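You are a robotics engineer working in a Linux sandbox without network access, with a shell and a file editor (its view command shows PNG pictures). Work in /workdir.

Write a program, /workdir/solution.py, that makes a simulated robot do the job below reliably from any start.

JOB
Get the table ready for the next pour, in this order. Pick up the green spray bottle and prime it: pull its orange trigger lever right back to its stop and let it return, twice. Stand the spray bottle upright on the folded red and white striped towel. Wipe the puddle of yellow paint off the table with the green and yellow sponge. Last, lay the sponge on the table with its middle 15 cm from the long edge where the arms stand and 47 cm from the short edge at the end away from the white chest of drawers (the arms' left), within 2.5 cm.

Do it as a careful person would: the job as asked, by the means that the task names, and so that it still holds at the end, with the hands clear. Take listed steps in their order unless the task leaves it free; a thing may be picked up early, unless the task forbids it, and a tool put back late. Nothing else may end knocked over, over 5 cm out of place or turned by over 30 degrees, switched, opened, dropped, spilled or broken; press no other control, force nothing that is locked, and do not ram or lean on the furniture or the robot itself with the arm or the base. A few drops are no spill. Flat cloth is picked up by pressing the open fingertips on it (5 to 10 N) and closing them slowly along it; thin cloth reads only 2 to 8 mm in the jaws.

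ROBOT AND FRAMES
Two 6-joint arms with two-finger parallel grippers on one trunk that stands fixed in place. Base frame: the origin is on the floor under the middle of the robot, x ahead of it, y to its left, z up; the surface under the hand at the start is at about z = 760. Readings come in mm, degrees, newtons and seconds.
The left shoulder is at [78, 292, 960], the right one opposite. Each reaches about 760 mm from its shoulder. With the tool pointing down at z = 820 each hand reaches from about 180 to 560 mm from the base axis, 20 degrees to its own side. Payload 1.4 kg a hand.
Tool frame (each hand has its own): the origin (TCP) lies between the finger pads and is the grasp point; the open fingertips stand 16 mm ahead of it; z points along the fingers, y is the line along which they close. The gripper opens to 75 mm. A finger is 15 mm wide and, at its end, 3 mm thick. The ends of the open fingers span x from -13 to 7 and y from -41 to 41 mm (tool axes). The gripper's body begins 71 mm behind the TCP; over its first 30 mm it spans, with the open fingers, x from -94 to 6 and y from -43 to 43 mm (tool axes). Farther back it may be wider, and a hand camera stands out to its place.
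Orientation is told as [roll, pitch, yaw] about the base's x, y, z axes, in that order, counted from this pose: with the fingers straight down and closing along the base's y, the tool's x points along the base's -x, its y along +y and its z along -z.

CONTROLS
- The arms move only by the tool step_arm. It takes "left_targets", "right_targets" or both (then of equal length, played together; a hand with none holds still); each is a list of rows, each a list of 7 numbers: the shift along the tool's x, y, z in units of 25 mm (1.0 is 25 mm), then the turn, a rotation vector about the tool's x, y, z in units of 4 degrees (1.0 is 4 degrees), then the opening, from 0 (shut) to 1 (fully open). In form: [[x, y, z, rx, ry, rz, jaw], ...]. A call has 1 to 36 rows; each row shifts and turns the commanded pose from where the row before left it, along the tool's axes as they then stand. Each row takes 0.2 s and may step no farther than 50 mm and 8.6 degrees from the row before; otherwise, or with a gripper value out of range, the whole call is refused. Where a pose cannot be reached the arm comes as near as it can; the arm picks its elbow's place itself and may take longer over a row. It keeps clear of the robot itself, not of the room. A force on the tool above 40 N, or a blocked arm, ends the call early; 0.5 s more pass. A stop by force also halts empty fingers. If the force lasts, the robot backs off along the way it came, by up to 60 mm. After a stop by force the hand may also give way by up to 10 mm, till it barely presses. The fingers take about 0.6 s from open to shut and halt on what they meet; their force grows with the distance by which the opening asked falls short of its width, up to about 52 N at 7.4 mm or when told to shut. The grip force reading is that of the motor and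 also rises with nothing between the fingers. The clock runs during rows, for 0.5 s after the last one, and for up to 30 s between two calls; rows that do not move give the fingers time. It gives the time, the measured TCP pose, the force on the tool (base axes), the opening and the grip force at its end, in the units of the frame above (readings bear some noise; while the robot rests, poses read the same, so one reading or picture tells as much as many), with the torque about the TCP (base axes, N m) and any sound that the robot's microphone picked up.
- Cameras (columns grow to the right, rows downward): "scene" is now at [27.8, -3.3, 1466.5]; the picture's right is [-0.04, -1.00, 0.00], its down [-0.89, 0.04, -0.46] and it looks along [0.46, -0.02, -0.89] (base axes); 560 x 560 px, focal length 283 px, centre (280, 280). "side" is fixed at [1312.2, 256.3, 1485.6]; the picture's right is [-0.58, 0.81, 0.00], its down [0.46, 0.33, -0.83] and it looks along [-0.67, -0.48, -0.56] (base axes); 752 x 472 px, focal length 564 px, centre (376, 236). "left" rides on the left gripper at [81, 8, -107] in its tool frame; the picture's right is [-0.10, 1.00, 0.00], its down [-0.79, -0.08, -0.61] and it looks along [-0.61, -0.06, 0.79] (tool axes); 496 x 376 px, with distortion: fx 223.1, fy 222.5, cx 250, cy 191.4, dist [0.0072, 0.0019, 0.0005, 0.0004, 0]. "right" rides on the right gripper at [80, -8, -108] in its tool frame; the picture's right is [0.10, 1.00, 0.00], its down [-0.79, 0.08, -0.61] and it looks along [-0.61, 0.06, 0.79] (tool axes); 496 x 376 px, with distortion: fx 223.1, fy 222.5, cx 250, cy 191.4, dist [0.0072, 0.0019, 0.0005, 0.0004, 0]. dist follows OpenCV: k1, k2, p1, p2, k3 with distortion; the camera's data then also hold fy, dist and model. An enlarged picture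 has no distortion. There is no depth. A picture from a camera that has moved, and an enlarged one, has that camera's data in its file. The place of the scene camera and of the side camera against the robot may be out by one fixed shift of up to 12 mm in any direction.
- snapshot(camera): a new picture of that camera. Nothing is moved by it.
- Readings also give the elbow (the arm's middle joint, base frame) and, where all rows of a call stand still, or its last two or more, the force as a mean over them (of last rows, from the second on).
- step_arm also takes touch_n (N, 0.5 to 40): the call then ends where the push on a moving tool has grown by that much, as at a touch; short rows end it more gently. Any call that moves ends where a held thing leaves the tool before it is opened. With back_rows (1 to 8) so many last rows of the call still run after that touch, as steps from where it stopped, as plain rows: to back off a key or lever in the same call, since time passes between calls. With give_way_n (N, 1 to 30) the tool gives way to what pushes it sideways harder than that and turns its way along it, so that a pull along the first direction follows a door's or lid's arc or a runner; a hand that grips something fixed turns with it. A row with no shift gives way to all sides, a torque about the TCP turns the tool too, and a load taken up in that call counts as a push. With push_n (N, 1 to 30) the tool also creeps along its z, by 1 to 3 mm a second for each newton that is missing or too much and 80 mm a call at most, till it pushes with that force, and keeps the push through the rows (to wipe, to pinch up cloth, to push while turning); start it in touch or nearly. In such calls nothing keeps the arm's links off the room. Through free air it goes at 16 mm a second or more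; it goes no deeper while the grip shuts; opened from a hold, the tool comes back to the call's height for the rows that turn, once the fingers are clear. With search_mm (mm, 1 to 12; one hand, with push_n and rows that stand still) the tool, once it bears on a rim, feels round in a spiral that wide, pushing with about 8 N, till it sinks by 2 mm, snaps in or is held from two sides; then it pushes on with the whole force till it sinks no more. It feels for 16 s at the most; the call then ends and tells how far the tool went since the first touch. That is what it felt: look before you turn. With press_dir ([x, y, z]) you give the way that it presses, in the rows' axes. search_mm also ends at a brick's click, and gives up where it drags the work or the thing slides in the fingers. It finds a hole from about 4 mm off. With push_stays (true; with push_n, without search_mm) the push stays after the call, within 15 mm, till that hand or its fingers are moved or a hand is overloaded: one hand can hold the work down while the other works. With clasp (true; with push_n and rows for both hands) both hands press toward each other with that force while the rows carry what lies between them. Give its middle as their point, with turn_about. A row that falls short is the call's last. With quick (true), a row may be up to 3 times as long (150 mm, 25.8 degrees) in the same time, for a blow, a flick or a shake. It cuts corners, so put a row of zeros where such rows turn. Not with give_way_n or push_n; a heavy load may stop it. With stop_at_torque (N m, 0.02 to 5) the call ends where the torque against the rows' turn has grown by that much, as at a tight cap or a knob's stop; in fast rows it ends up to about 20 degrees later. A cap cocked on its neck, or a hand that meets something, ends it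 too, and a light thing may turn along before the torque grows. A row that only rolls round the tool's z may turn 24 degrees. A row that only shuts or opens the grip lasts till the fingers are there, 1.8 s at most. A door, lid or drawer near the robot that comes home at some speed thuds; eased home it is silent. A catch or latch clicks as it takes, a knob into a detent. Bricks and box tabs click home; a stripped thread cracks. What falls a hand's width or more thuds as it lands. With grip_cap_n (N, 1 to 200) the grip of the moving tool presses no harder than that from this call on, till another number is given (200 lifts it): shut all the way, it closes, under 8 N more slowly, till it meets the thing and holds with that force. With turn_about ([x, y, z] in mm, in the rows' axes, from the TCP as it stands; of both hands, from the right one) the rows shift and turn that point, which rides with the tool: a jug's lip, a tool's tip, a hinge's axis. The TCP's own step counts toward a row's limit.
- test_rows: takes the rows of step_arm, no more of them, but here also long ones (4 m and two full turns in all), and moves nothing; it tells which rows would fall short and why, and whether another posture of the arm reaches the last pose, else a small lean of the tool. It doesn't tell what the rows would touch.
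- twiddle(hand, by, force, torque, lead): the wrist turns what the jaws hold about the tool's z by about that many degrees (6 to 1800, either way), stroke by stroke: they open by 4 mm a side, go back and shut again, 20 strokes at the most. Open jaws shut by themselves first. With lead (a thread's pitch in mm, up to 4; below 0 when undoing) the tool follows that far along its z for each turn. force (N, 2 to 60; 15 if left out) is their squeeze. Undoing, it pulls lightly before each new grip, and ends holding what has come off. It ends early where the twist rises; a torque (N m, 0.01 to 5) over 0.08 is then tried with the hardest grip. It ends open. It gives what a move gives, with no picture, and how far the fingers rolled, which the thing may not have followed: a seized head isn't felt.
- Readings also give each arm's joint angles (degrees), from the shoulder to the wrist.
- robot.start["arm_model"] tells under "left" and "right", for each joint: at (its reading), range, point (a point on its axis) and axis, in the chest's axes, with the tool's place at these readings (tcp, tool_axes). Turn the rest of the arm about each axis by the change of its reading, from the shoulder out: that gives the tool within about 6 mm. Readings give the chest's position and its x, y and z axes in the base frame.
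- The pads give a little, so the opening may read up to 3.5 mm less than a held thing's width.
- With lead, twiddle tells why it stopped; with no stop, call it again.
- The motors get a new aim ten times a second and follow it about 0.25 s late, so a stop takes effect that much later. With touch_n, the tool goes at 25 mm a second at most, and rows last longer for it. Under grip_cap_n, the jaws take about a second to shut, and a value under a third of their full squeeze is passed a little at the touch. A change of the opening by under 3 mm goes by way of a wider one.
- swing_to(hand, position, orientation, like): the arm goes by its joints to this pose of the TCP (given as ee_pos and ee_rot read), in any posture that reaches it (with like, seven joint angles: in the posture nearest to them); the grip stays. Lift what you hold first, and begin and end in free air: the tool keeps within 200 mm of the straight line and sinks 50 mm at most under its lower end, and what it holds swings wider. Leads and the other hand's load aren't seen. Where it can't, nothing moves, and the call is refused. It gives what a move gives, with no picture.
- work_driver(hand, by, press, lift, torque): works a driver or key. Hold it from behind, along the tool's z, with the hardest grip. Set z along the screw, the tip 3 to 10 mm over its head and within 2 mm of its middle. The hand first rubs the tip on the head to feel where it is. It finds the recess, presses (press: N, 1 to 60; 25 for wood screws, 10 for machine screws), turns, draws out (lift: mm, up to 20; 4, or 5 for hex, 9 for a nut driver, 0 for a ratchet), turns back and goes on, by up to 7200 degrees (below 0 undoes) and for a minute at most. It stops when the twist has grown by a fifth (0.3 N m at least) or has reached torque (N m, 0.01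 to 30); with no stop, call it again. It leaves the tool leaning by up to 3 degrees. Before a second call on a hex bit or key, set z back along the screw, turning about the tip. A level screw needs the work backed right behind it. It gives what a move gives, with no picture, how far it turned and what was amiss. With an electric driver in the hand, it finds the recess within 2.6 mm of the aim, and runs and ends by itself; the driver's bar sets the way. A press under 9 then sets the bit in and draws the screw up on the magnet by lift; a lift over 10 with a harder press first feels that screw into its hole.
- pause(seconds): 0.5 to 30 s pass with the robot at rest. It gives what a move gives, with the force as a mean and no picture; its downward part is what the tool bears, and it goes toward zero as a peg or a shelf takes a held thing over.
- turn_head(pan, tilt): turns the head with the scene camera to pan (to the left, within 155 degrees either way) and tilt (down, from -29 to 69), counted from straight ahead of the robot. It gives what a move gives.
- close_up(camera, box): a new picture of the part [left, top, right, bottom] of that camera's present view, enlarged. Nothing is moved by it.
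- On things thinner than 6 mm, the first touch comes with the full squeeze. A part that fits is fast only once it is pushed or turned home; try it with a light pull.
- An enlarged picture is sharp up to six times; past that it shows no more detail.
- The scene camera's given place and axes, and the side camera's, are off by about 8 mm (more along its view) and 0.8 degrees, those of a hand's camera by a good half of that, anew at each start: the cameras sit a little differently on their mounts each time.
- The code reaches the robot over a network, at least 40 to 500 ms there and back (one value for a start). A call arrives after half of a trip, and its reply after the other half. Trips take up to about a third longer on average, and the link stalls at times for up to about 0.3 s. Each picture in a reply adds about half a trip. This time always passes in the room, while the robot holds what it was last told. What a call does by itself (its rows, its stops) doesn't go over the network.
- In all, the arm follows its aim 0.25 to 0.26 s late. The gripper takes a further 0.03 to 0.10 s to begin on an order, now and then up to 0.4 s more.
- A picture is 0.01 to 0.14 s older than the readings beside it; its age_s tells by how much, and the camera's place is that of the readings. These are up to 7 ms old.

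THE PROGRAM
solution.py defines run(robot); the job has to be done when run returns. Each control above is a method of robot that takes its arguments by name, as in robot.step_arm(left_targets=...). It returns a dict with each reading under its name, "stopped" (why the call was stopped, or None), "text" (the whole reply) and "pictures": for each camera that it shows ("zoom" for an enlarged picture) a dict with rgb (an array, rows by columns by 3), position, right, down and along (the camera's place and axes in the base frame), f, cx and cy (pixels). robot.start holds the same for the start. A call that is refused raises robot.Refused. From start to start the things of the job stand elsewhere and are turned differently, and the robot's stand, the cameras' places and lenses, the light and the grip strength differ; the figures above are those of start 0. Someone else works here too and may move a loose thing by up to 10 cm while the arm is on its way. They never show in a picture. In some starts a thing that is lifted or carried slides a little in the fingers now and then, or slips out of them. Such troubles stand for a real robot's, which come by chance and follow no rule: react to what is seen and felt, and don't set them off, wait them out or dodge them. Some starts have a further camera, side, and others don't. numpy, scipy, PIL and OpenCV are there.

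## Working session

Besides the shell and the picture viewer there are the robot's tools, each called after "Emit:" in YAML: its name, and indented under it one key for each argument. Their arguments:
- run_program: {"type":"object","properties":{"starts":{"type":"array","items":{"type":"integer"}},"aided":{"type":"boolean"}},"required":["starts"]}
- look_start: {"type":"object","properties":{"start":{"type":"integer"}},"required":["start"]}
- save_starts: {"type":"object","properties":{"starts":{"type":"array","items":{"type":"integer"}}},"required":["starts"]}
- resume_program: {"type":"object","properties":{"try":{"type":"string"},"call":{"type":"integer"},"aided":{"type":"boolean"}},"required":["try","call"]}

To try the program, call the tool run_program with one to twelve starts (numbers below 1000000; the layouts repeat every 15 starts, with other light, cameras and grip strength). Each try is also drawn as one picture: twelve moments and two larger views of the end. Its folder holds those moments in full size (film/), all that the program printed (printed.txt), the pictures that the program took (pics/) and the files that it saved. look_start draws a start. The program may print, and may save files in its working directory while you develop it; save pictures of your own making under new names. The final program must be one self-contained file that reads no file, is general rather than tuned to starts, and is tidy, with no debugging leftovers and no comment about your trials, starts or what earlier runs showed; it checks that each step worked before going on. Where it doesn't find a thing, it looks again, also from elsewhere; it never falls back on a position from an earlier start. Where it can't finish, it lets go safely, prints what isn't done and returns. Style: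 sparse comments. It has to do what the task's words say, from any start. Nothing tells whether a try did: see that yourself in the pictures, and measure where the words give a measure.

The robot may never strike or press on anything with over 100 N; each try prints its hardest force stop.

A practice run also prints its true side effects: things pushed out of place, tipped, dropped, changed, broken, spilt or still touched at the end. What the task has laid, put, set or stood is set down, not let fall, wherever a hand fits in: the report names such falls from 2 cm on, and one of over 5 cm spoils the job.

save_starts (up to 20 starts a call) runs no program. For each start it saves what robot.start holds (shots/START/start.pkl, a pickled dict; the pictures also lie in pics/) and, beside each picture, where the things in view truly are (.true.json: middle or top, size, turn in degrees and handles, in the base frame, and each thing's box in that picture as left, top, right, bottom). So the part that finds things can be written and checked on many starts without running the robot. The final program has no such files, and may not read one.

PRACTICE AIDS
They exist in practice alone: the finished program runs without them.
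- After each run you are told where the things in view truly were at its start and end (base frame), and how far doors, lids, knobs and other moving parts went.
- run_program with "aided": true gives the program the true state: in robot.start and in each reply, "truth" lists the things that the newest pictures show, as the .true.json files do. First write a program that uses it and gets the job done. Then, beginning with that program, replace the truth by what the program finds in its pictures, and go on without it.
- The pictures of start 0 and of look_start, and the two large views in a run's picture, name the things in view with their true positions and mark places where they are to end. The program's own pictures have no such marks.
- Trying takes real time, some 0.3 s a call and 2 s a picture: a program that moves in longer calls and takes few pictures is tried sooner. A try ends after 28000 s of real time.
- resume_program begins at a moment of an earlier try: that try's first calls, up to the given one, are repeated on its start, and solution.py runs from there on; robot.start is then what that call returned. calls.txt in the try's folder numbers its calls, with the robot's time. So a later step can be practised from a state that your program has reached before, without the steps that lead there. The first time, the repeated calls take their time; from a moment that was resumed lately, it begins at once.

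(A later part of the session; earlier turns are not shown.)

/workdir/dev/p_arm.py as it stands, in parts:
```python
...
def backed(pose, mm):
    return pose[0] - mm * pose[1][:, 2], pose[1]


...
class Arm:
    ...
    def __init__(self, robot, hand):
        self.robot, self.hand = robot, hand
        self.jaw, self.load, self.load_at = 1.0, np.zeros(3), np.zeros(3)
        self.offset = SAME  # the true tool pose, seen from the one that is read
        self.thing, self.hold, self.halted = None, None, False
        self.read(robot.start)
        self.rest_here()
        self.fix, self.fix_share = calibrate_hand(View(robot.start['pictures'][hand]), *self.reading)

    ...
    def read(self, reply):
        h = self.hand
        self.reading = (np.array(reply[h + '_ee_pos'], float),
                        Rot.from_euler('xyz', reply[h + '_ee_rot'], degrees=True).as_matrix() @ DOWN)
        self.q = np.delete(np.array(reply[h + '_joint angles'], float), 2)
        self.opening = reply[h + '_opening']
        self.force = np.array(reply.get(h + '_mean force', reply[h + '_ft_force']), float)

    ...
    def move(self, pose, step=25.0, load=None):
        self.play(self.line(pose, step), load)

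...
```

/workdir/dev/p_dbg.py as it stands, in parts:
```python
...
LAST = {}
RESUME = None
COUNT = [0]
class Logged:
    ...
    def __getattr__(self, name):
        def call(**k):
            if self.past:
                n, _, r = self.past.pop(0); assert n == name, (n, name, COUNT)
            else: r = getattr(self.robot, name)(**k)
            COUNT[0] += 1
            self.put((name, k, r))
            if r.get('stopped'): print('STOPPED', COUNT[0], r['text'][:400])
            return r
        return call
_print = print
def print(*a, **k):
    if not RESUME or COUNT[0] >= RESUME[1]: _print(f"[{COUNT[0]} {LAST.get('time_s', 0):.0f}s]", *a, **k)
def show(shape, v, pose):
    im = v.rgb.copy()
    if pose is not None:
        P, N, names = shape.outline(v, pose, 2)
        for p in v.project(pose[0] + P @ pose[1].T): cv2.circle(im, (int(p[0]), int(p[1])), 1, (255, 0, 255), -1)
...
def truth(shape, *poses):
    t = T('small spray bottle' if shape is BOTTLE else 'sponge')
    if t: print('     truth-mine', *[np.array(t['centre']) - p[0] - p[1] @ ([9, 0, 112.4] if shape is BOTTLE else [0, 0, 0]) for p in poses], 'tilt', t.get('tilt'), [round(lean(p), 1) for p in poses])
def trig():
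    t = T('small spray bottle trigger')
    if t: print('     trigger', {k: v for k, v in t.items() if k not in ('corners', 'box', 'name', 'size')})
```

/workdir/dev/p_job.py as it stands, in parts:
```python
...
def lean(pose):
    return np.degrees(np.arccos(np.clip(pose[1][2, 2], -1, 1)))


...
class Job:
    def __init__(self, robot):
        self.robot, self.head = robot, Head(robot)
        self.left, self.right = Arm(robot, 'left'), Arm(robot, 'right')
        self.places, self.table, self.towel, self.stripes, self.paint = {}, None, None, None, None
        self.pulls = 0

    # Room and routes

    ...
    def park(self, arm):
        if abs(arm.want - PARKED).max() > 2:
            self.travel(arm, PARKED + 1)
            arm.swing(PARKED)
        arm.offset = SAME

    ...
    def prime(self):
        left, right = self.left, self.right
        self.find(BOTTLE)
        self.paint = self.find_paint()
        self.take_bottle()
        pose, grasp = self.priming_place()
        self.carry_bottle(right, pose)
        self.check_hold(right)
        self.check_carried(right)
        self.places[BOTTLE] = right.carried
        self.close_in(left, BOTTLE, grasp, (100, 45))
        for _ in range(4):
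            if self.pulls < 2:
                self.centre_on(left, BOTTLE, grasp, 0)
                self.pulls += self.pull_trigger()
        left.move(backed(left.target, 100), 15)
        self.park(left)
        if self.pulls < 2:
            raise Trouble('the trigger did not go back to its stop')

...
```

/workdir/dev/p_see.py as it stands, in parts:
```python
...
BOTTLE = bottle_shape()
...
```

```bash
cd /workdir/dev; cat p_fit.py p_see.py; cat replay.py ov.py
```

```text
def ramp(x, lo, hi):
    return np.clip((x - lo) / (hi - lo), 0, 1)


def colours(view):
    """How much each pixel looks green, orange or yellow, from 0 to 1."""
    r, g, b = cv2.split(cv2.GaussianBlur(view.rgb.astype('f4'), (0, 0), .6))
    strength = (r - b) / (r + 15)
    hue = (g - b) / np.maximum(r - b, 1)
    return {'green': ramp((g - np.maximum(r, b)) / (g + 15), .08, .18),
            'orange': ramp(strength, .42, .56) * ramp(hue, .17, .27) * ramp(hue, .76, .68),
            'yellow': ramp(strength, .25, .42) * ramp(hue, .64, .72) * ramp(hue, 1.35, 1.2)}


class Shape:
    """A thing as convex parts, each with its corner points and its colour."""

    def __init__(self, parts):
        self.parts = [(colour, np.array(V, float), np.unique(ConvexHull(V).equations.round(4), axis=0))
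                      for colour, V in parts]
        self.corners = np.vstack([V for _, V, _ in self.parts])

    def first_hits(self, eye, P):
        """For each part, how far along the rays from the eye to P (1 at P) it is entered."""
        hits = []
        for _, _, planes in self.parts:
            rate, gap = (P - eye) @ planes[:, :3].T, -(planes[:, :3] @ eye + planes[:, 3])
            t = gap / np.where(abs(rate) < 1e-9, 1e-9, rate)
            near, far = np.where(rate < 0, t, 0).max(1), np.where(rate >= 0, t, np.inf).min(1)
            hits.append(np.where(near <= far, near, np.inf))
        return np.array(hits)

    def outline(self, view, pose, spacing=3.0):
        """Points on the visible borders of the coloured parts, with their outward normals in the picture."""
        o, R = pose
        own = view.moved((view.pos - o) @ R, R.T @ view.axes)
        points, normals, index = [], [], []
        for i, (colour, V, _) in enumerate(self.parts):
            if colour is None or own.depth(V).min() < 15:
                continue
            ring = V[cv2.convexHull(own.project(V).astype('f4'), returnPoints=False)[:, 0]]
            ring = np.vstack([ring, ring[:1]])
            uv = own.project(ring)
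            run = np.r_[0, np.cumsum(np.linalg.norm(np.diff(uv, axis=0), axis=1))]
            pitch = max(2.0, spacing * own.f[0] / own.depth(V).mean())
            at = np.arange(pitch / 2, run[-1], pitch)
            k = np.searchsorted(run, at) - 1
            t = (uv[k + 1] - uv[k]) / (run[k + 1] - run[k])[:, None]
            points.append(ring[k] + (ring[k + 1] - ring[k]) * ((at - run[k]) / (run[k + 1] - run[k]))[:, None])
            normals.append(np.c_[t[:, 1], -t[:, 0]])
            index.append(np.full(len(k), i))
        if not points:
            return np.zeros((0, 3)), np.zeros((0, 2)), np.array([])
        P, N, index = np.vstack(points), np.vstack(normals), np.concatenate(index)
        names = np.array([str(colour) for colour, _, _ in self.parts] + ['air'])
        side = N @ own.axes[:, :2].T * 1.2

        def seen(Q):
            hits = self.first_hits(own.pos, Q)
            return np.where(np.isinf(hits.min(0)), -1, hits.argmin(0))

        keep = (seen(P - side) == index) & (names[seen(P + side)] != names[index]) & own.inside(own.project(P), 3)
        return P[keep], N[keep], names[index[keep]]

    def draw(self, view, pose, size=None):
        """A picture of part numbers, counted from 1."""
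        o, R = pose
        canvas = np.zeros((view.size if size is None else size)[::-1], 'u1')
        placed = [o + V @ R.T for _, V, _ in self.parts]
        for i in np.argsort([-np.linalg.norm(V.mean(0) - view.pos) for V in placed]):
            hull = cv2.convexHull(np.clip(view.project(placed[i]) * 8 - 4, -1e5, 1e5).astype('i4'))
            cv2.fillConvexPoly(canvas, hull, int(i) + 1, shift=3)
        return canvas


def find_borders(view, maps, uv, N, names, reach):
    """For outline points, how many pixels along the normal their colour ends, and how clearly."""
    offs = np.arange(-reach - 4, reach + 4.01, .5)
    where = uv[:, None] + offs[:, None] * N[:, None]
    member = np.zeros(where.shape[:2])
    for name in set(names):
        member[names == name] = sample(maps[name], where[names == name])
    drop = -gaussian_filter1d(member, 3, axis=1, order=1, mode='nearest') * 7.5
    k = (drop * np.exp(-.5 * (offs / reach) ** 2) * (abs(offs) <= reach)).argmax(1)
    clear = drop[np.arange(len(k)), k] * view.inside(where[np.arange(len(k)), k], 3)
    slope = sum(gaussian_filter1d(sample(view.rgb[..., c].astype('f4'), where), 1.2, axis=1, order=1) ** 2 for c in range(3))
    weight = (slope * np.exp(-.5 * ((offs - offs[k][:, None]) / 1.3) ** 2)) ** 2 + 1e-12
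    return (weight * offs).sum(1) / weight.sum(1), clear


def nudged(pose, x, pivot):
    o, R = pose
    spin = turn(x[3:])
    return pivot + spin @ (o - pivot) + x[:3], spin @ R


def fit_pose(shape, view, pose, spread, reaches, pivot=None, guess=None, maps=None):
    """Fits the pose to the picture about a prior; also gives the share of the outline that agrees."""
    maps = colours(view) if maps is None else maps
    pivot = pose[0] if pivot is None else pivot
    spread, x = np.array(spread, float), np.zeros(6) if guess is None else np.array(guess, float)
    share = 0.0
    for reach in reaches:
        now = nudged(pose, x, pivot)
        P, N, names = shape.outline(view, now)
        if len(P) < 12:
            return now, 0.0
        uv = view.project(now[0] + P @ now[1].T)
        off, clear = find_borders(view, maps, uv, N, names, reach)
        good = clear > .4

        def misfit(y):
            o, R = nudged(pose, y, pivot)
            return ((view.project(o + P @ R.T) - uv) * N).sum(1) - off

        for scale in (reach / 2, reach / 4, reach / 5):
            r = misfit(x)
            J = np.array([misfit(x + d) - r for d in np.eye(6) * .01]).T / .01
            w = good / (1 + (r / scale) ** 2) / max(1.0, reach / 4) ** 2
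            x = x - np.linalg.solve(J.T * w @ J + np.diag(spread ** -2), J.T * w @ r + x / spread ** 2)
        slack_px = np.maximum(1.2, 1.2 * view.f[0] / view.depth(now[0] + P @ now[1].T))
        share = float((good & (abs(misfit(x)) < slack_px)).mean())
    return nudged(pose, x, pivot), share


def ring(z, a, b, power=2.0, n=28):
    t = np.linspace(0, 2 * np.pi, n, endpoint=False)
    c, s = (np.sign(w) * abs(w) ** (2 / power) for w in (np.cos(t), np.sin(t)))
    return np.c_[a * c, b * s, np.full(n, z)]


def slab(profile, half):
    return [(x, y, z) for x, z in profile for y in (-half, half)]


def tube(z0, z1, r):
    return np.vstack([ring(z0, r, r, n=16), ring(z1, r, r, n=16)])


def pad(z0, z1):
    t = np.radians(np.arange(11.25, 360, 22.5))
    xy = np.c_[np.sign(np.cos(t)) * 38.8 + 8.2 * np.cos(t), np.sign(np.sin(t)) * 24 + 8.2 * np.sin(t)]
    return [(x, y, z) for x, y in xy for z in (z0, z1)]


def bottle_shape(pull=0.0):
    """Origin under the neck, x toward the nozzle; pull is the trigger's angle."""
    pivot = np.array([35.5, 0, 203])

    def lever(profile):
        return pivot + (slab(profile, 6.6) - pivot) @ ry(pull).T

    body = [ring(0, 36.2, 21.3, 2.6), ring(5, 40.2, 25.3, 2.6), ring(80, 40.2, 25.3, 2.6),
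            ring(100, 31.7, 20.5, 2.6), ring(128, 17.3, 16.1, 2.3), ring(137, 13.1, 13.1)]
    return Shape([('green', np.vstack(body)),
                  ('green', tube(135, 162, 13.1)),
                  ('orange', tube(162, 180, 16.2)),
                  ('orange', tube(180, 192, 10.4)),
                  (None, slab([(-20, 191), (10, 191), (44.2, 200), (44.2, 225), (-20, 225)], 12.5)),
                  (None, slab([(-20, 191), (-34, 186), (-39, 189), (-28, 221), (-20, 225)], 12.5)),
                  ('orange', slab([(44.2, 205.7), (57, 205.7), (57, 220.2), (44.2, 220.2)], 7.6)),
                  ('orange', lever([(38.4, 203), (30.1, 203), (46, 175.2), (39.7, 175.2)])),
                  ('orange', lever([(46, 175.2), (39.7, 175.2), (43.3, 156), (38, 156)]))])


def finger_shape():
    end = np.array([(5.8, 37.5, 16), (-6, 37.5, 16), (5.8, 39.9, 16), (-6, 39.9, 16), (-12, 37.5, 0), (6, 37.5, 0),
                    (6, 43, 0), (-30.4, 37.5, -16), (6, 37.5, -16), (6, 45.9, -16)])
    root = np.array([(-30.4, 37.5, -15), (6, 37.5, -15), (6, 45.9, -15), (-71, 36, -35), (6, 36, -35), (6, 66, -35)])
    return Shape([(colour, V * [1, side, 1]) for colour, V in (('dark', end), (None, root)) for side in (1, -1)])


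BOTTLE = bottle_shape()
BOTTLE.stances = [(np.zeros(3), np.eye(3))] + [(25.5 * UP, rx(roll)) for roll in (90, -90)]
BOTTLE.middle, BOTTLE.radius, BOTTLE.name = np.array([0, 0, 112.0]), 125, 'bottle'
BOTTLE.balls = np.array([(0, 0, 40, 42), (0, 0, 95, 36), (0, 0, 150, 20), (35, 0, 190, 35), (-15, 0, 207, 28)], float)
BOTTLE.squeeze, BOTTLE.widths = 200, (20, 30)
BOTTLE.weight, BOTTLE.centre = 5.7, np.array([0, 0, 70.0])
SPONGE = Shape([('green', pad(11, 16)), ('yellow', pad(-13, 11))])
SPONGE.stances = [(16 * UP, np.eye(3)), (16 * UP, rx(180)), (33 * UP, rx(90))]
SPONGE.middle, SPONGE.radius, SPONGE.name = np.zeros(3), 62, 'sponge'
SPONGE.balls = np.array([(x, y, 0, 22) for x in (-30, 0, 30) for y in (-15, 15)], float)
SPONGE.squeeze, SPONGE.widths = 12, (15, 66)
SPONGE.weight, SPONGE.centre = .2, np.zeros(3)
FINGERS = finger_shape()


def middle(shape, pose):
    return pose[0] + pose[1] @ shape.middle


def calibrate_hand(view, p, R):
    """A hand camera's mounting error, from its own open fingers; also how well they fitted."""
    img = cv2.GaussianBlur(view.rgb.astype('f4'), (0, 0), .7)
    uv = view.project(p + np.array([[-15, y, z] for y in (-45, 45) for z in (-25, -20, -15)]) @ R.T).astype(int)
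    d = img - np.median(img[uv[:, 1], uv[:, 0]], 0)
    maps = {'dark': ramp(np.maximum(d.mean(-1), 0) + 1.5 * np.ptp(d, axis=-1), 45, 25)}
    (o, _), share = fit_pose(FINGERS, view, (p, R), (4, 4, 4, .01, .01, .01), (18, 14, 8, 5, 3), view.pos, maps=maps)
    return np.r_[(p - o) @ view.axes, 0, 0, 0], share


def in_work_area(P):
    return (P[..., 0] > 130) & (np.hypot(P[..., 0], P[..., 1]) < 860) & (abs(P[..., 1]) < 560)


def window(view, P, radius_mm, mm_per_px):
    """The part of the picture round P, resampled to a given scale, as a view of its own."""
    k = view.depth(P) / view.f[0] / mm_per_px
    side = int(2 * radius_mm / mm_per_px)
    part = view.moved(view.pos, view.axes)
    origin = view.project(P) * k - side / 2
    M = np.array([[k, 0, (k - 1) / 2 - origin[0]], [0, k, (k - 1) / 2 - origin[1]]])
    source = cv2.GaussianBlur(view.rgb, (0, 0), .35 / k) if k < .8 else view.rgb
    part.rgb = cv2.warpAffine(source, M, (side, side), flags=cv2.INTER_LINEAR)
    part.f, part.c, part.size = view.f * k, view.c * k - origin, np.array([side, side])
    return part


def best_slide(shape, view, maps, pose, roam):
    """How well the thing's colours can be laid on the picture, and by what shift in pixels."""
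    wide = view.moved(view.pos, view.axes)
    wide.c, wide.size = view.c + roam, view.size + 2 * roam
    drawn, score = shape.draw(wide, pose), np.zeros((2 * roam + 1,) * 2)
    for name, weight in (('green', 1.0), ('orange', .5), ('yellow', .4)):
        mask = np.array([0] + [colour == name for colour, _, _ in shape.parts], 'f4')[drawn]
        if mask.sum() > 4:
            halo = cv2.dilate(mask, np.ones((7, 7), 'u1')) - mask
            score += weight * cv2.matchTemplate(mask / mask.sum() - .8 * halo / (halo.sum() + 1), maps[name], cv2.TM_CCORR)
    return score.max(), roam - np.array(np.unravel_index(score.argmax(), score.shape))[::-1]


def match_near(shape, view, P, poses, roam):
    """Of the poses, each free to slide on the table by roam, the one that best matches the picture."""
    part = window(view, P, shape.radius * 1.3 + roam / 2, 2.5)
    maps = colours(part)
    (score, slide), pose = max(((best_slide(shape, part, maps, pose, int(roam / 2.5)), pose) for pose in poses),
                               key=lambda match: match[0][0])
    centre = middle(shape, pose)
    return score, (pose[0] + part.on_plane(part.project(centre) + slide, centre[2]) - centre, pose[1])


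def follow(shape, view, pose, pivot, spread):
    """The pose of a thing that is expected within a spread (mm, degrees); also how well it fits."""
    maps, depth = colours(view), view.depth(pivot)
    roam = int(2.5 * max(spread[:3]) * view.f[0] / depth) + 4
    slide = best_slide(shape, view, maps, pose, roam)[1] * depth / view.f
    fits = [fit_pose(shape, view, pose, spread, (14, 10, 7, 5, 4, 3), pivot, guess, maps)
            for guess in (None, np.r_[view.axes[:, :2] @ slide, 0, 0, 0])]
    return max(fits, key=lambda fit: fit[1])


def resting_poses(shape, view, uv, floor, step):
    poses = []
    for lift, R0 in shape.stances:
        for yaw in range(0, 360, step):
            R = rz(yaw) @ R0
            poses.append((view.on_plane(uv, floor + (lift + R @ shape.middle)[2]) - R @ shape.middle, R))
    return poses


def candidates(shape, view):
    """Likely resting poses of the thing in a wide view, the best first."""
    maps = colours(view)
    mask = maps['green'] > .5
    if shape is SPONGE:
        mask |= maps['yellow'] > .5
    count, _, stats, centres = cv2.connectedComponentsWithStats(mask.astype('u1'))
    found = []
    for i in range(1, count):
        P = view.on_plane(centres[i], TABLE_Z + 30)
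        if in_work_area(P) and 500 < stats[i, 4] * (view.depth(P) / view.f[0]) ** 2 < 30000:
            found.append(match_near(shape, view, P, resting_poses(shape, view, centres[i], TABLE_Z, 20), 80))
    return [pose for score, pose in sorted(found, key=lambda f: -f[0]) if score > .3]


def fit_resting(shape, view, pose, floor):
    """The exact pose of a resting thing in a close view."""
    P = middle(shape, pose)
    _, pose = match_near(shape, view, P, resting_poses(shape, view, view.project(P), floor, 12), 30)
    lean = .05 if abs(pose[1][2, 2]) > .9 and floor == TABLE_Z else 2
    return fit_pose(shape, view, pose, (15, 15, .5, lean, lean, 15), (16, 12, 8, 5, 4), middle(shape, pose))


def trigger_angle(view, pose):
    orange = colours(view)['orange']

    def overlap(angle):
        lever = bottle_shape(angle).draw(view, pose) == len(BOTTLE.parts)
        return orange[lever].mean() if lever.any() else 0

    return max(range(-4, 27, 2), key=overlap)


def top_view(view, img, z, mm_per_px, x_range, y_range):
    X, Y = np.meshgrid(np.arange(*x_range, mm_per_px), np.arange(*y_range, mm_per_px))
    P = np.stack([X, Y, np.full(X.shape, z)], -1)
    uv = view.project(P)
    return P, sample(img, uv) * view.inside(uv, 1)


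def balanced(view):
    """The picture in floats, scaled so that the table top reads 1, 1, 1."""
    img = view.rgb.astype('f4')
    flat = img[::3, ::3].reshape(-1, 3)
    plain = flat[(np.ptp(flat, axis=1) < .3 * flat.max(1)) & (flat.max(1) < 245)]
    return img / np.median(plain[plain.sum(1) >= np.percentile(plain.sum(1), 75)], 0)


def red_stripes(view):
    """A map of the table's places, and which of them show the towel's red."""
    r, g, b = cv2.split(balanced(view))
    red = ramp((r - g) / (r + .1), .06, .2) * (abs(g - b) < .4 * (r - g)) * (r > .35)
    P, red = top_view(view, red, TOWEL_Z, 2.0, (100, 900), (-650, 650))
    return P, (red > .4) & in_work_area(P)


def find_towel(view):
    """The middle of the patch of red stripes, how much of a whole towel it makes, and its points."""
    P, red = red_stripes(view)
    count, labels = cv2.connectedComponents(cv2.morphologyEx(red.astype('u1'), cv2.MORPH_CLOSE, np.ones((19, 19), 'u1')))
    best = (None, 0.0, None)
    for patch in (labels == i for i in range(1, count)):
        points = P[patch & red]
        if len(points) > 100 and .12 < red[patch].mean() < .7:
            centre, sides, _ = cv2.minAreaRect(points[:, :2].astype('f4'))
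            if max(sides) < 200 and min(sides) / 150 > best[1]:
                best = (np.r_[centre, TOWEL_Z], min(sides) / 150, points)
    return best


def yellow_tinge(view):
    """Which pixels of a close view of the table are even a little more yellow than the rest."""
    r, g, b = cv2.split(cv2.GaussianBlur(view.rgb.astype('f4'), (0, 0), 1.5))
    level = (r + g) / 2
    tinge = (level - b) / (level + 15)
    return ramp(tinge - np.median(tinge), .07, .11) * (level > .6 * np.median(level))


def paint_marks(view, yellow, near, radius, hidden):
    """Yellow blobs on the table round a place, largest first, as points 1.5 mm apart."""
    for shape, pose in hidden:
        grow = 2 * int(5 * view.f[0] / view.depth(pose[0])) + 3
        yellow[cv2.dilate(shape.draw(view, pose), np.ones((grow, grow), 'u1')) > 0] = 0
    P, seen = top_view(view, yellow, TABLE_Z + 1, 1.5, near[0] + np.array([-radius, radius]), near[1] + np.array([-radius, radius]))
    count, labels = cv2.connectedComponents(((seen > .5) & in_work_area(P)).astype('u1'))
    return sorted((P[labels == i] for i in range(1, count)), key=len, reverse=True)


def find_table(views):
    """The table's near left corner and the heading of its near long edge (to the right), or None."""
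    masks = []
    for view in views:
        img = balanced(view)
        level = img.mean(-1)
        like = ((np.ptp(img, axis=-1) < .07 * level) & (level > .62)) | (level > 1.15)
        masks.append(like.astype('f4'))

    def edge_score(base, along, inward, offsets):
        P = base + offsets[:, None, None] * inward + along[None]
        total = 0
        for view, mask in zip(views, masks):
            def table(depths):
                uv = view.project(P[None] + np.array(depths)[:, None, None, None] * inward)
                return np.where(view.inside(uv, 2), sample(mask, uv, 0), np.nan)
            total = np.fmax(total, table((5, 20, 45, 80)).min(0) * (1 - table((-8, -20, -40)).max(0)))
        return total.sum(1)

    base, best = TABLE_Z * UP, (0, None, None)
    for yaw in np.arange(-160, -19, 1.5):
        offsets = np.arange(20, 460, 6.0)
        score = edge_score(base, np.arange(-700, 1200, 25.0)[:, None] * heading(yaw), heading(yaw + 90), offsets)
        best = max(best, (score.max(), yaw, offsets[score.argmax()]), key=lambda b: b[0])
    support, yaw, offset = best
    if support < 10:
        return None
    base = base + offset * heading(yaw + 90)
    offsets = np.arange(-1100, 0, 4.0)
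    score = edge_score(base, np.arange(10, 720, 10.0)[:, None] * heading(yaw + 90), heading(yaw), offsets)
    return refine_table(views, base + offsets[score.argmax()] * heading(yaw), yaw) if score.max() >= 10 else None


def behind_plate(view, P):
    Q = view.on_plane(view.project(P), PLATE['z'])
    return (Q[..., 0] < PLATE['front'] + 5) & (abs(Q[..., 1]) < PLATE['half'] + 5)


def refine_table(views, corner, yaw):
    """Fits the corner to the places where the top's brightness first drops, going outward."""
    across, rims = np.arange(32, -30, -1.0), []
    for along, inward, length in ((yaw, yaw + 90, 1500), (yaw + 90, yaw, 600)):
        P = corner + np.arange(20, length, 8.0)[:, None, None] * heading(along) + across[:, None] * heading(inward)
        rim = []
        for view in views:
            level = sample(balanced(view).mean(-1), view.project(P))
            top = np.median(level[:, :10], axis=1)
            k = (level < .89 * top[:, None]).argmax(1)
            found = P[np.arange(len(k)), k]
            keep = (top > .55) & (k > 10) & view.inside(view.project(P), 2).all(1) & ~behind_plate(view, found - 8 * heading(inward))
            rim.append(found[keep])
        rims.append(np.vstack(rim))

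    def misfit(x):
        at = np.r_[x[:2], TABLE_Z]
        return np.r_[(rims[0] - at) @ heading(x[2] + 90), (rims[1] - at) @ heading(x[2])]

    x = robust_fit(misfit, np.r_[corner[:2], yaw], np.array([10, 10, 1.0]), (8, 4, 2, 2))
    return np.r_[x[:2], TABLE_Z], x[2]
import pickle,glob,os,sys,runpy
def logs(name):
    f=open(glob.glob('/workdir/runs/'+name+'*')[0]+'/log.pkl','rb');out=[]
    while True:
        try: out.append(pickle.load(f))
        except EOFError: return out
class Done(BaseException): pass
class Fake:
    class Refused(Exception): pass
    def __init__(s,name,upto=10**9): s.log=logs(name);s.start=s.log[0][2];s.i=0;s.upto=upto
    def __getattr__(s,n):
        def call(**k):
            s.i+=1
            if s.i>=len(s.log) or s.i>s.upto or s.log[s.i][0]!=n: raise Done(f'{s.i} {n}')
            return s.log[s.i][2]
        return call
def replay(name,upto=10**9,src=None,quiet=True):
    os.environ['REPLAY']='1';os.makedirs('/tmp/rp',exist_ok=True);os.chdir('/tmp/rp');G={}
    exec(compile(open(src or '/workdir/solution.py').read(),'solution.py','exec'),G)
    if quiet: G['print']=lambda *a,**k:None
    job=G['Job'](G['Logged'](Fake(name,upto)))
    try: job.do()
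    except (Done,G['Trouble']) as e: print('ended',repr(e))
    G['print']=print
    return job,G
import sys,glob,cv2,util
d=glob.glob('/workdir/runs/'+sys.argv[1]+'*')[0];fs=sorted(glob.glob(d+'/ov/*.jpg'))
if len(sys.argv)>2: fs=[f for f in fs if any(int(a.split('-')[0])<=int(f[-7:-4])<=int(a.split('-')[-1]) for a in sys.argv[2:])]
ims=[]
for f in fs:
    im=cv2.imread(f)[:,:,::-1];s=min(370/im.shape[1],280/im.shape[0]);ims.append(cv2.resize(im,None,fx=s,fy=s,interpolation=cv2.INTER_AREA))
util.save('a',util.tile(ims,min(4,len(ims))))
```

```bash
cd /workdir/runs; ls 011_start0; grep -v settle 011_start1/printed.txt | cut -c1-220 | head -90
```

```text
calls.txt
film
film.png
log.pkl
ov
pics
printed.txt
solution.py
[0 0s]   travel left 2 35
[2 4s]   travel right 2 35
[6 10s] calibrated 0 [ 8.   3.3 -4.   0.3 -0.8  0. ] [102, 74, 110, 44]
[8 12s] calibrated 35 [ 8.1  7.2 -6.1  0.3 -0.8  0. ] [61, 13, 110, 53]
[8 12s] table (array([-121.5,  381.6,  760. ]), np.float64(-44.98967869635014))
[10 14s] towel [ 634.5 -155.8  777. ] 0.9709086100260417
[12 14s] find sponge [287.  168.9 775.6] 135 0 1.0
[12 14s]      truth-mine [-1.   1.1  0.4] tilt None [np.float64(0.0)]
[14 14s] find bottle [408.9  18.7 759.8] 122 0 0.92
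[14 14s]      truth-mine [ 0.9 -0.2 -0.2] tilt 0 [np.float64(0.0)]
[17 14s] find bottle [408.9  18.6 759.8] 122 0 0.92
[17 14s]      truth-mine [ 0.9 -0.2 -0.2] tilt 0 [np.float64(0.0)]
[17 14s] grasp [  0. 125.   0.] -99
[17 14s] turn to [408.9  18.6 759.8] 92.19763233630287 23.5
[17 14s]   travel left 2 35
[19 28s]   steer left bottle [ 3.9 -9.1  5.1] [ 0.5 -3.7 -2.5] 0.77
[21 31s]   steer left bottle [-1.1  1.1  2.7] [ 0.5  0.3 -0.2] 0.79
[21 31s]   miss 55 [3.1 0.8 2.6]
[23 33s]   steer left bottle [-1.4  0.7  0.9] [-0.5 -0.   0.1] 0.87
[23 33s]   miss 0 [0.8 0.8 2.1]
[25 36s]   hold left 24.0 [  0.9  -0.9 201.8] [-0.1 -0.3  0. ] 0.88
[30 44s]   carried [410.2  16.2 777.8] [-9.3 -1.8  0.2] [-0.2  1.1 -0.9] 0.81
[30 44s]      truth-mine [-7.3 -1.1  0.9] [-0.3  0.3  0.8] tilt 1 [np.float64(0.5), np.float64(1.1)]
[33 51s]   put [-3.8  0.  -2. ] 0.6 [-1.2  0.4  2.9]
[33 51s]      truth-mine [1.1 0.2 2.8] tilt 0 [np.float64(0.6)]
[37 58s]   travel left 2 35
[41 64s] find bottle [406.5  18.1 759.9] 93 0 0.88
[41 64s]      truth-mine [ 1.  -0.1 -0.3] tilt 0 [np.float64(0.0)]
[41 64s] grasp [  0. 125.   0.] 20
[41 64s]   travel right 2 35
[43 72s]   steer right bottle [-0.7  7.7  6.6] [ 1.1 -1.2 -1.1] 0.88
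[45 74s]   steer right bottle [ 2.  -0.4 -0.1] [-0.3 -0.   0.6] 0.76
[45 74s]   miss 55 [0.1 2.2 0.1]
[48 77s]   steer right bottle [ 2.  -2.3  0.4] [0.2 0.2 0.7] 0.75
[48 77s]   miss 0 [1.8 0.7 2.5]
[50 80s]   hold right 24.1 [  7.5  -0.8 203.7] [-0.3 -1.  -0.2] 0.8
[51 82s] prime at [425. -50. 795.] 10.0 -80 18.963887725182694
[55 94s]   hold right 24.1 [  8.6  -0.7 203.7] [-0.1 -1.  -0.3] 0.75
[56 94s]   carried [426.3 -53.7 795.6] [ 3.8 -3.1  0. ] [-0.5 -0.2 -1.5] 0.68
[56 94s]      truth-mine [ 3.4 -2.8  1.9] [-0.1 -0.6  1.9] tilt 1 [np.float64(1.0), np.float64(1.4)]
[56 94s]   travel left 2 35
[58 101s]   steer left bottle [-2.9 -3.   7.4] [-0.9 -4.7 -3. ] 0.89
[60 104s]   steer left bottle [-1.5 -0.4  2.6] [-0.6 -0.1  0.2] 0.73
[60 104s]   miss 45 [1.5 1.5 0.2]
[62 106s]   steer left bottle [-2.4 -1.   1.7] [0.6 0.2 1.4] 0.67
[62 106s]   miss 0 [1.3 3.1 1.4]
[65 108s]   steer left bottle [-0.2 -0.2  1.6] [ 0.1 -0.1  0.7] 0.68
[65 108s]   miss 0 [2.9 0.1 0.4]
[67 112s]   trigger 20 51.8 0.52
[67 112s]      trigger {'centre': [460.0, -49.0, 980.0], 'handles': [[464.0, -48.0, 973.0]], 'moves': 'turns', 'axis': [-0.13, 0.99, -0.02], 'pivot': [463.0, -48.0, 1003.0], 'now': 20.0, 'shut_open': [0.0, 20.0]}
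[69 114s]   trigger 0 74.8 0.68
[69 114s]      trigger {'centre': [464.0, -47.0, 978.0], 'handles': [[471.0, -46.0, 972.0]], 'moves': 'turns', 'axis': [-0.14, 0.99, -0.03], 'pivot': [460.0, -47.0, 1000.0], 'now': -0.0, 'shut_open': [0.0, 20.0]}
[71 116s]   steer left bottle [-2.3 -0.7 -0.4] [-0.2  0.   0.3] 0.66
[71 116s]   miss 0 [0.8 3.6 0.7]
[76 120s]   steer left bottle [-0.9 -0.5  0. ] [-0.1  0.1 -0. ] 0.67
[76 120s]   miss 0 [1.4 1.9 1.3]
[78 124s]   trigger 18 52.2 0.45
[78 124s]      trigger {'centre': [458.0, -50.0, 979.0], 'handles': [[463.0, -50.0, 972.0]], 'moves': 'turns', 'axis': [-0.13, 0.99, -0.03], 'pivot': [461.0, -49.0, 1002.0], 'now': 20.0, 'shut_open': [0.0, 20.0]}
[80 126s]   trigger 0 74.9 0.66
[80 126s]      trigger {'centre': [463.0, -49.0, 977.0], 'handles': [[470.0, -48.0, 972.0]], 'moves': 'turns', 'axis': [-0.13, 0.99, -0.04], 'pivot': [459.0, -49.0, 1000.0], 'now': -0.0, 'shut_open': [0.0, 20.0]}
[81 130s]   travel left 2 35
[84 137s]   hold right 24.1 [ 11.3  -0.8 204.1] [ 0.1 -0.5 -0.4] 0.8
[85 137s]   stripes 2474 0 0
[88 144s]   hold right 24.0 [  8.9  -0.6 210.1] [-0.5 -1.6  0.1] 0.86
[89 144s]   stripes 2474 1711 0
[93 148s]   carried [ 633.2 -155.5  794.6] [-6.4  2.3  0.5] [-0.2  0.8 -2.2] 0.77
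[93 148s]      truth-mine [-2.4  1.2 -0. ] [ 2.5 -1.1 -0.4] tilt 1 [np.float64(0.1), np.float64(0.9)]
[97 155s]   put [-4.4 -1.7 -2.9] 0.5 [3.6 2.4 3.7]
[97 155s]      truth-mine [3.  0.8 2.6] tilt 0 [np.float64(0.5)]
[101 163s]   travel right 2 35
[105 167s] find bottle [ 631.4 -155.   776.9] 9 0 0.78
[105 167s]      truth-mine [ 2.3 -1.1 -0.3] tilt 0 [np.float64(0.3)]
[106 167s]   stripes 2474 1551 0
[108 167s] find sponge [287.  168.9 775.6] 135 0 1.0
[108 167s]      truth-mine [-1.   1.1  0.4] tilt None [np.float64(0.0)]
[109 167s] paint 1205 [445.2 231.3 761. ]
[111 167s] find sponge [287.  168.9 775.6] 135 0 1.0
[111 167s]      truth-mine [-1.   1.1  0.4] tilt None [np.float64(0.0)]
[111 167s] sponge grasp [-178.5    0.    23.5] 10.277510129204558
[111 167s]   travel left 2 35
[113 183s]   steer left sponge [ 1.2 -5.2 -0.3] [ 0.2 -1.2 -3.7] 0.99
[115 185s]   steer left sponge [-0.1 -0.2 -0.2] [-0.2 -0.2 -0. ] 1.0
[115 185s]   miss 42 [0.2 0.  0.3]
[117 187s]   steer left sponge [-0.6 -0.5 -0. ] [-0.4 -0.1 -0. ] 0.98
[117 187s]   miss 0 [0.5 0.4 0.5]
[119 192s]   hold left 44.6 [ 0.6 -0.5  6.5] [-0.  -1.  -0.2] 0.73
[121 196s] rub 114.89372978749486 10.650957882917936
[123 200s]   hold left 40.4 [ 1.6 -0.7 10.4] [-0.1  0.2 -0. ] 0.63
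[126 208s]   stroke [-18.2  16.9  -7.5] [-10.2   4.8   5.4] 40.5
[126 208s]      truth-mine [-5.1  2.4  7.5] tilt None [np.float64(5.1)]
```

```bash
cd /workdir/runs; ls 011_start1/film; ls *.png 011_start1/*.png 2>/dev/null; cat 011_start1/calls.txt | head -20
```

```text
00_0s.png
01_14s.png
02_21s.png
03_51s.png
04_72s.png
05_101s.png
06_124s.png
07_153s.png
08_172s.png
09_196s.png
10_237s.png
11_267s.png
011_start1/film.png
1 3.2 s step_arm
2 4.0 s swing_to
3 7.9 s step_arm
4 8.7 s swing_to
5 9.9 s turn_head
6 10.0 s snapshot
7 11.7 s turn_head
8 11.8 s snapshot
9 14.4 s turn_head
10 14.4 s snapshot
11 14.6 s snapshot
12 16.4 s close_up
13 17.1 s snapshot
14 19.1 s close_up
15 20.5 s snapshot
16 21.1 s snapshot
17 22.9 s close_up
18 28.3 s step_arm
19 28.4 s snapshot
20 30.8 s step_arm
```

View /workdir/runs/011_start1/film.png

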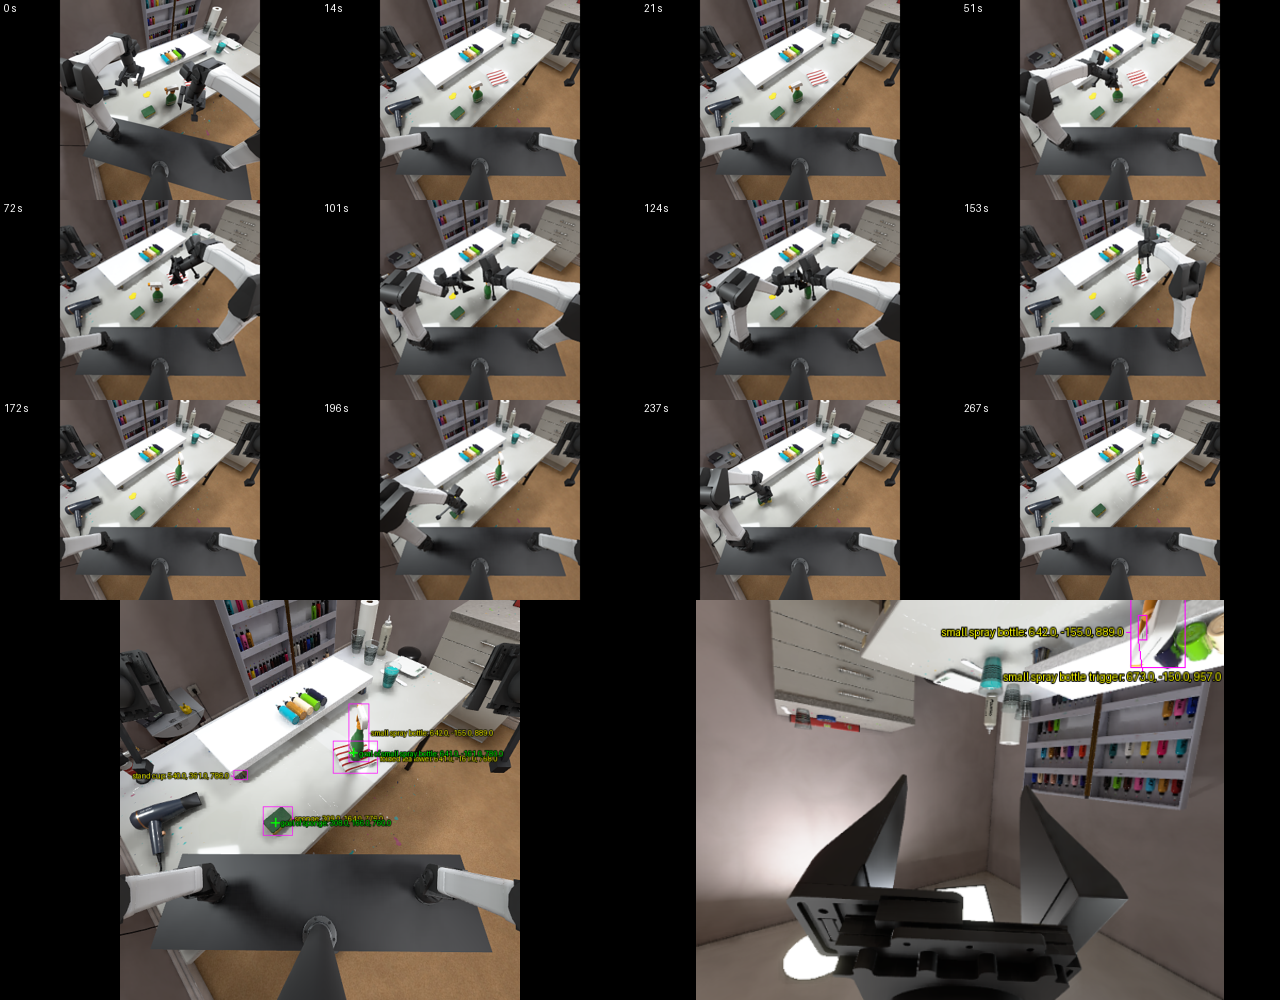

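```bash
cd /workdir/dev
python3 - <<'E'
s=open('p_dbg.py').read()
s=s.replace('''_print = print
def print(*a, **k):
    if not RESUME or COUNT[0] >= RESUME[1]: _print(f"[{COUNT[0]} {LAST.get('time_s', 0):.0f}s]", *a, **k)
''','''_print = print
def dprint(*a):
    with open('dbg.txt', 'a') as f: _print(f"[{COUNT[0]} {LAST.get('time_s', 0):.0f}s]", *a, file=f)
def print(*a):
    dprint('***', *a)
    if not RESUME or COUNT[0] >= RESUME[1]: _print(f"[{COUNT[0]} {LAST.get('time_s', 0):.0f}s]", *a)
''')
s=s.replace("if t: print(","if t: dprint(").replace("print('STOPPED', COUNT[0], r['text'][:400])","dprint('STOPPED', COUNT[0], r['text'][:400])")
s=s.replace("[round(lean(p), 1) for p in poses]","[round(float(lean(p)), 1) for p in poses]")
s=s.replace("{k: v for k, v in t.items() if k not in ('corners', 'box', 'name', 'size')}","t['now']")
open('p_dbg.py','w').write(s)
E
cat > build.sh <<'E'
#!/bin/bash
cd /workdir/dev
if [ "$1" = final ]; then cat p_cam.py p_fit.py p_arm.py p_see.py p_job.py | grep -v '#D$' > ../solution.py
else cat p_cam.py p_fit.py p_arm.py p_see.py p_dbg.py p_job.py $1 | sed -E '/#D$/ s/\bprint\(/dprint(/g' > ../solution.py; fi
python3 -c "import runpy;runpy.run_path('/workdir/solution.py')"
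E
sed -i "s/if quiet: G\['print'\]=lambda \*a,\*\*k:None/G['dprint']=(lambda *a:None) if quiet else print/" replay.py
python3 - <<'E'
s=open('/workdir/dev/p_job.py').read()
s=s.replace('''        self.pulls = 0

    # Room''','''        self.pulls, self.sponge_yaw = 0, None

    # Room''')
s=s.replace('''        left.move(backed(left.target, 100), 15)
        self.park(left)
''','''        left.move(backed(left.target, 100), 15)
        self.park(left)
        del self.places[BOTTLE]
''')
open('/workdir/dev/p_job.py','w').write(s)
s=open('/workdir/dev/p_arm.py').read()
s=s.replace("self.thing, self.hold, self.halted = None, None, False","self.thing, self.hold, self.grasp_point, self.halted = None, None, None, False")
open('/workdir/dev/p_arm.py','w').write(s)
E
./build.sh && grep -c dprint ../solution.py
```

```text
27
```

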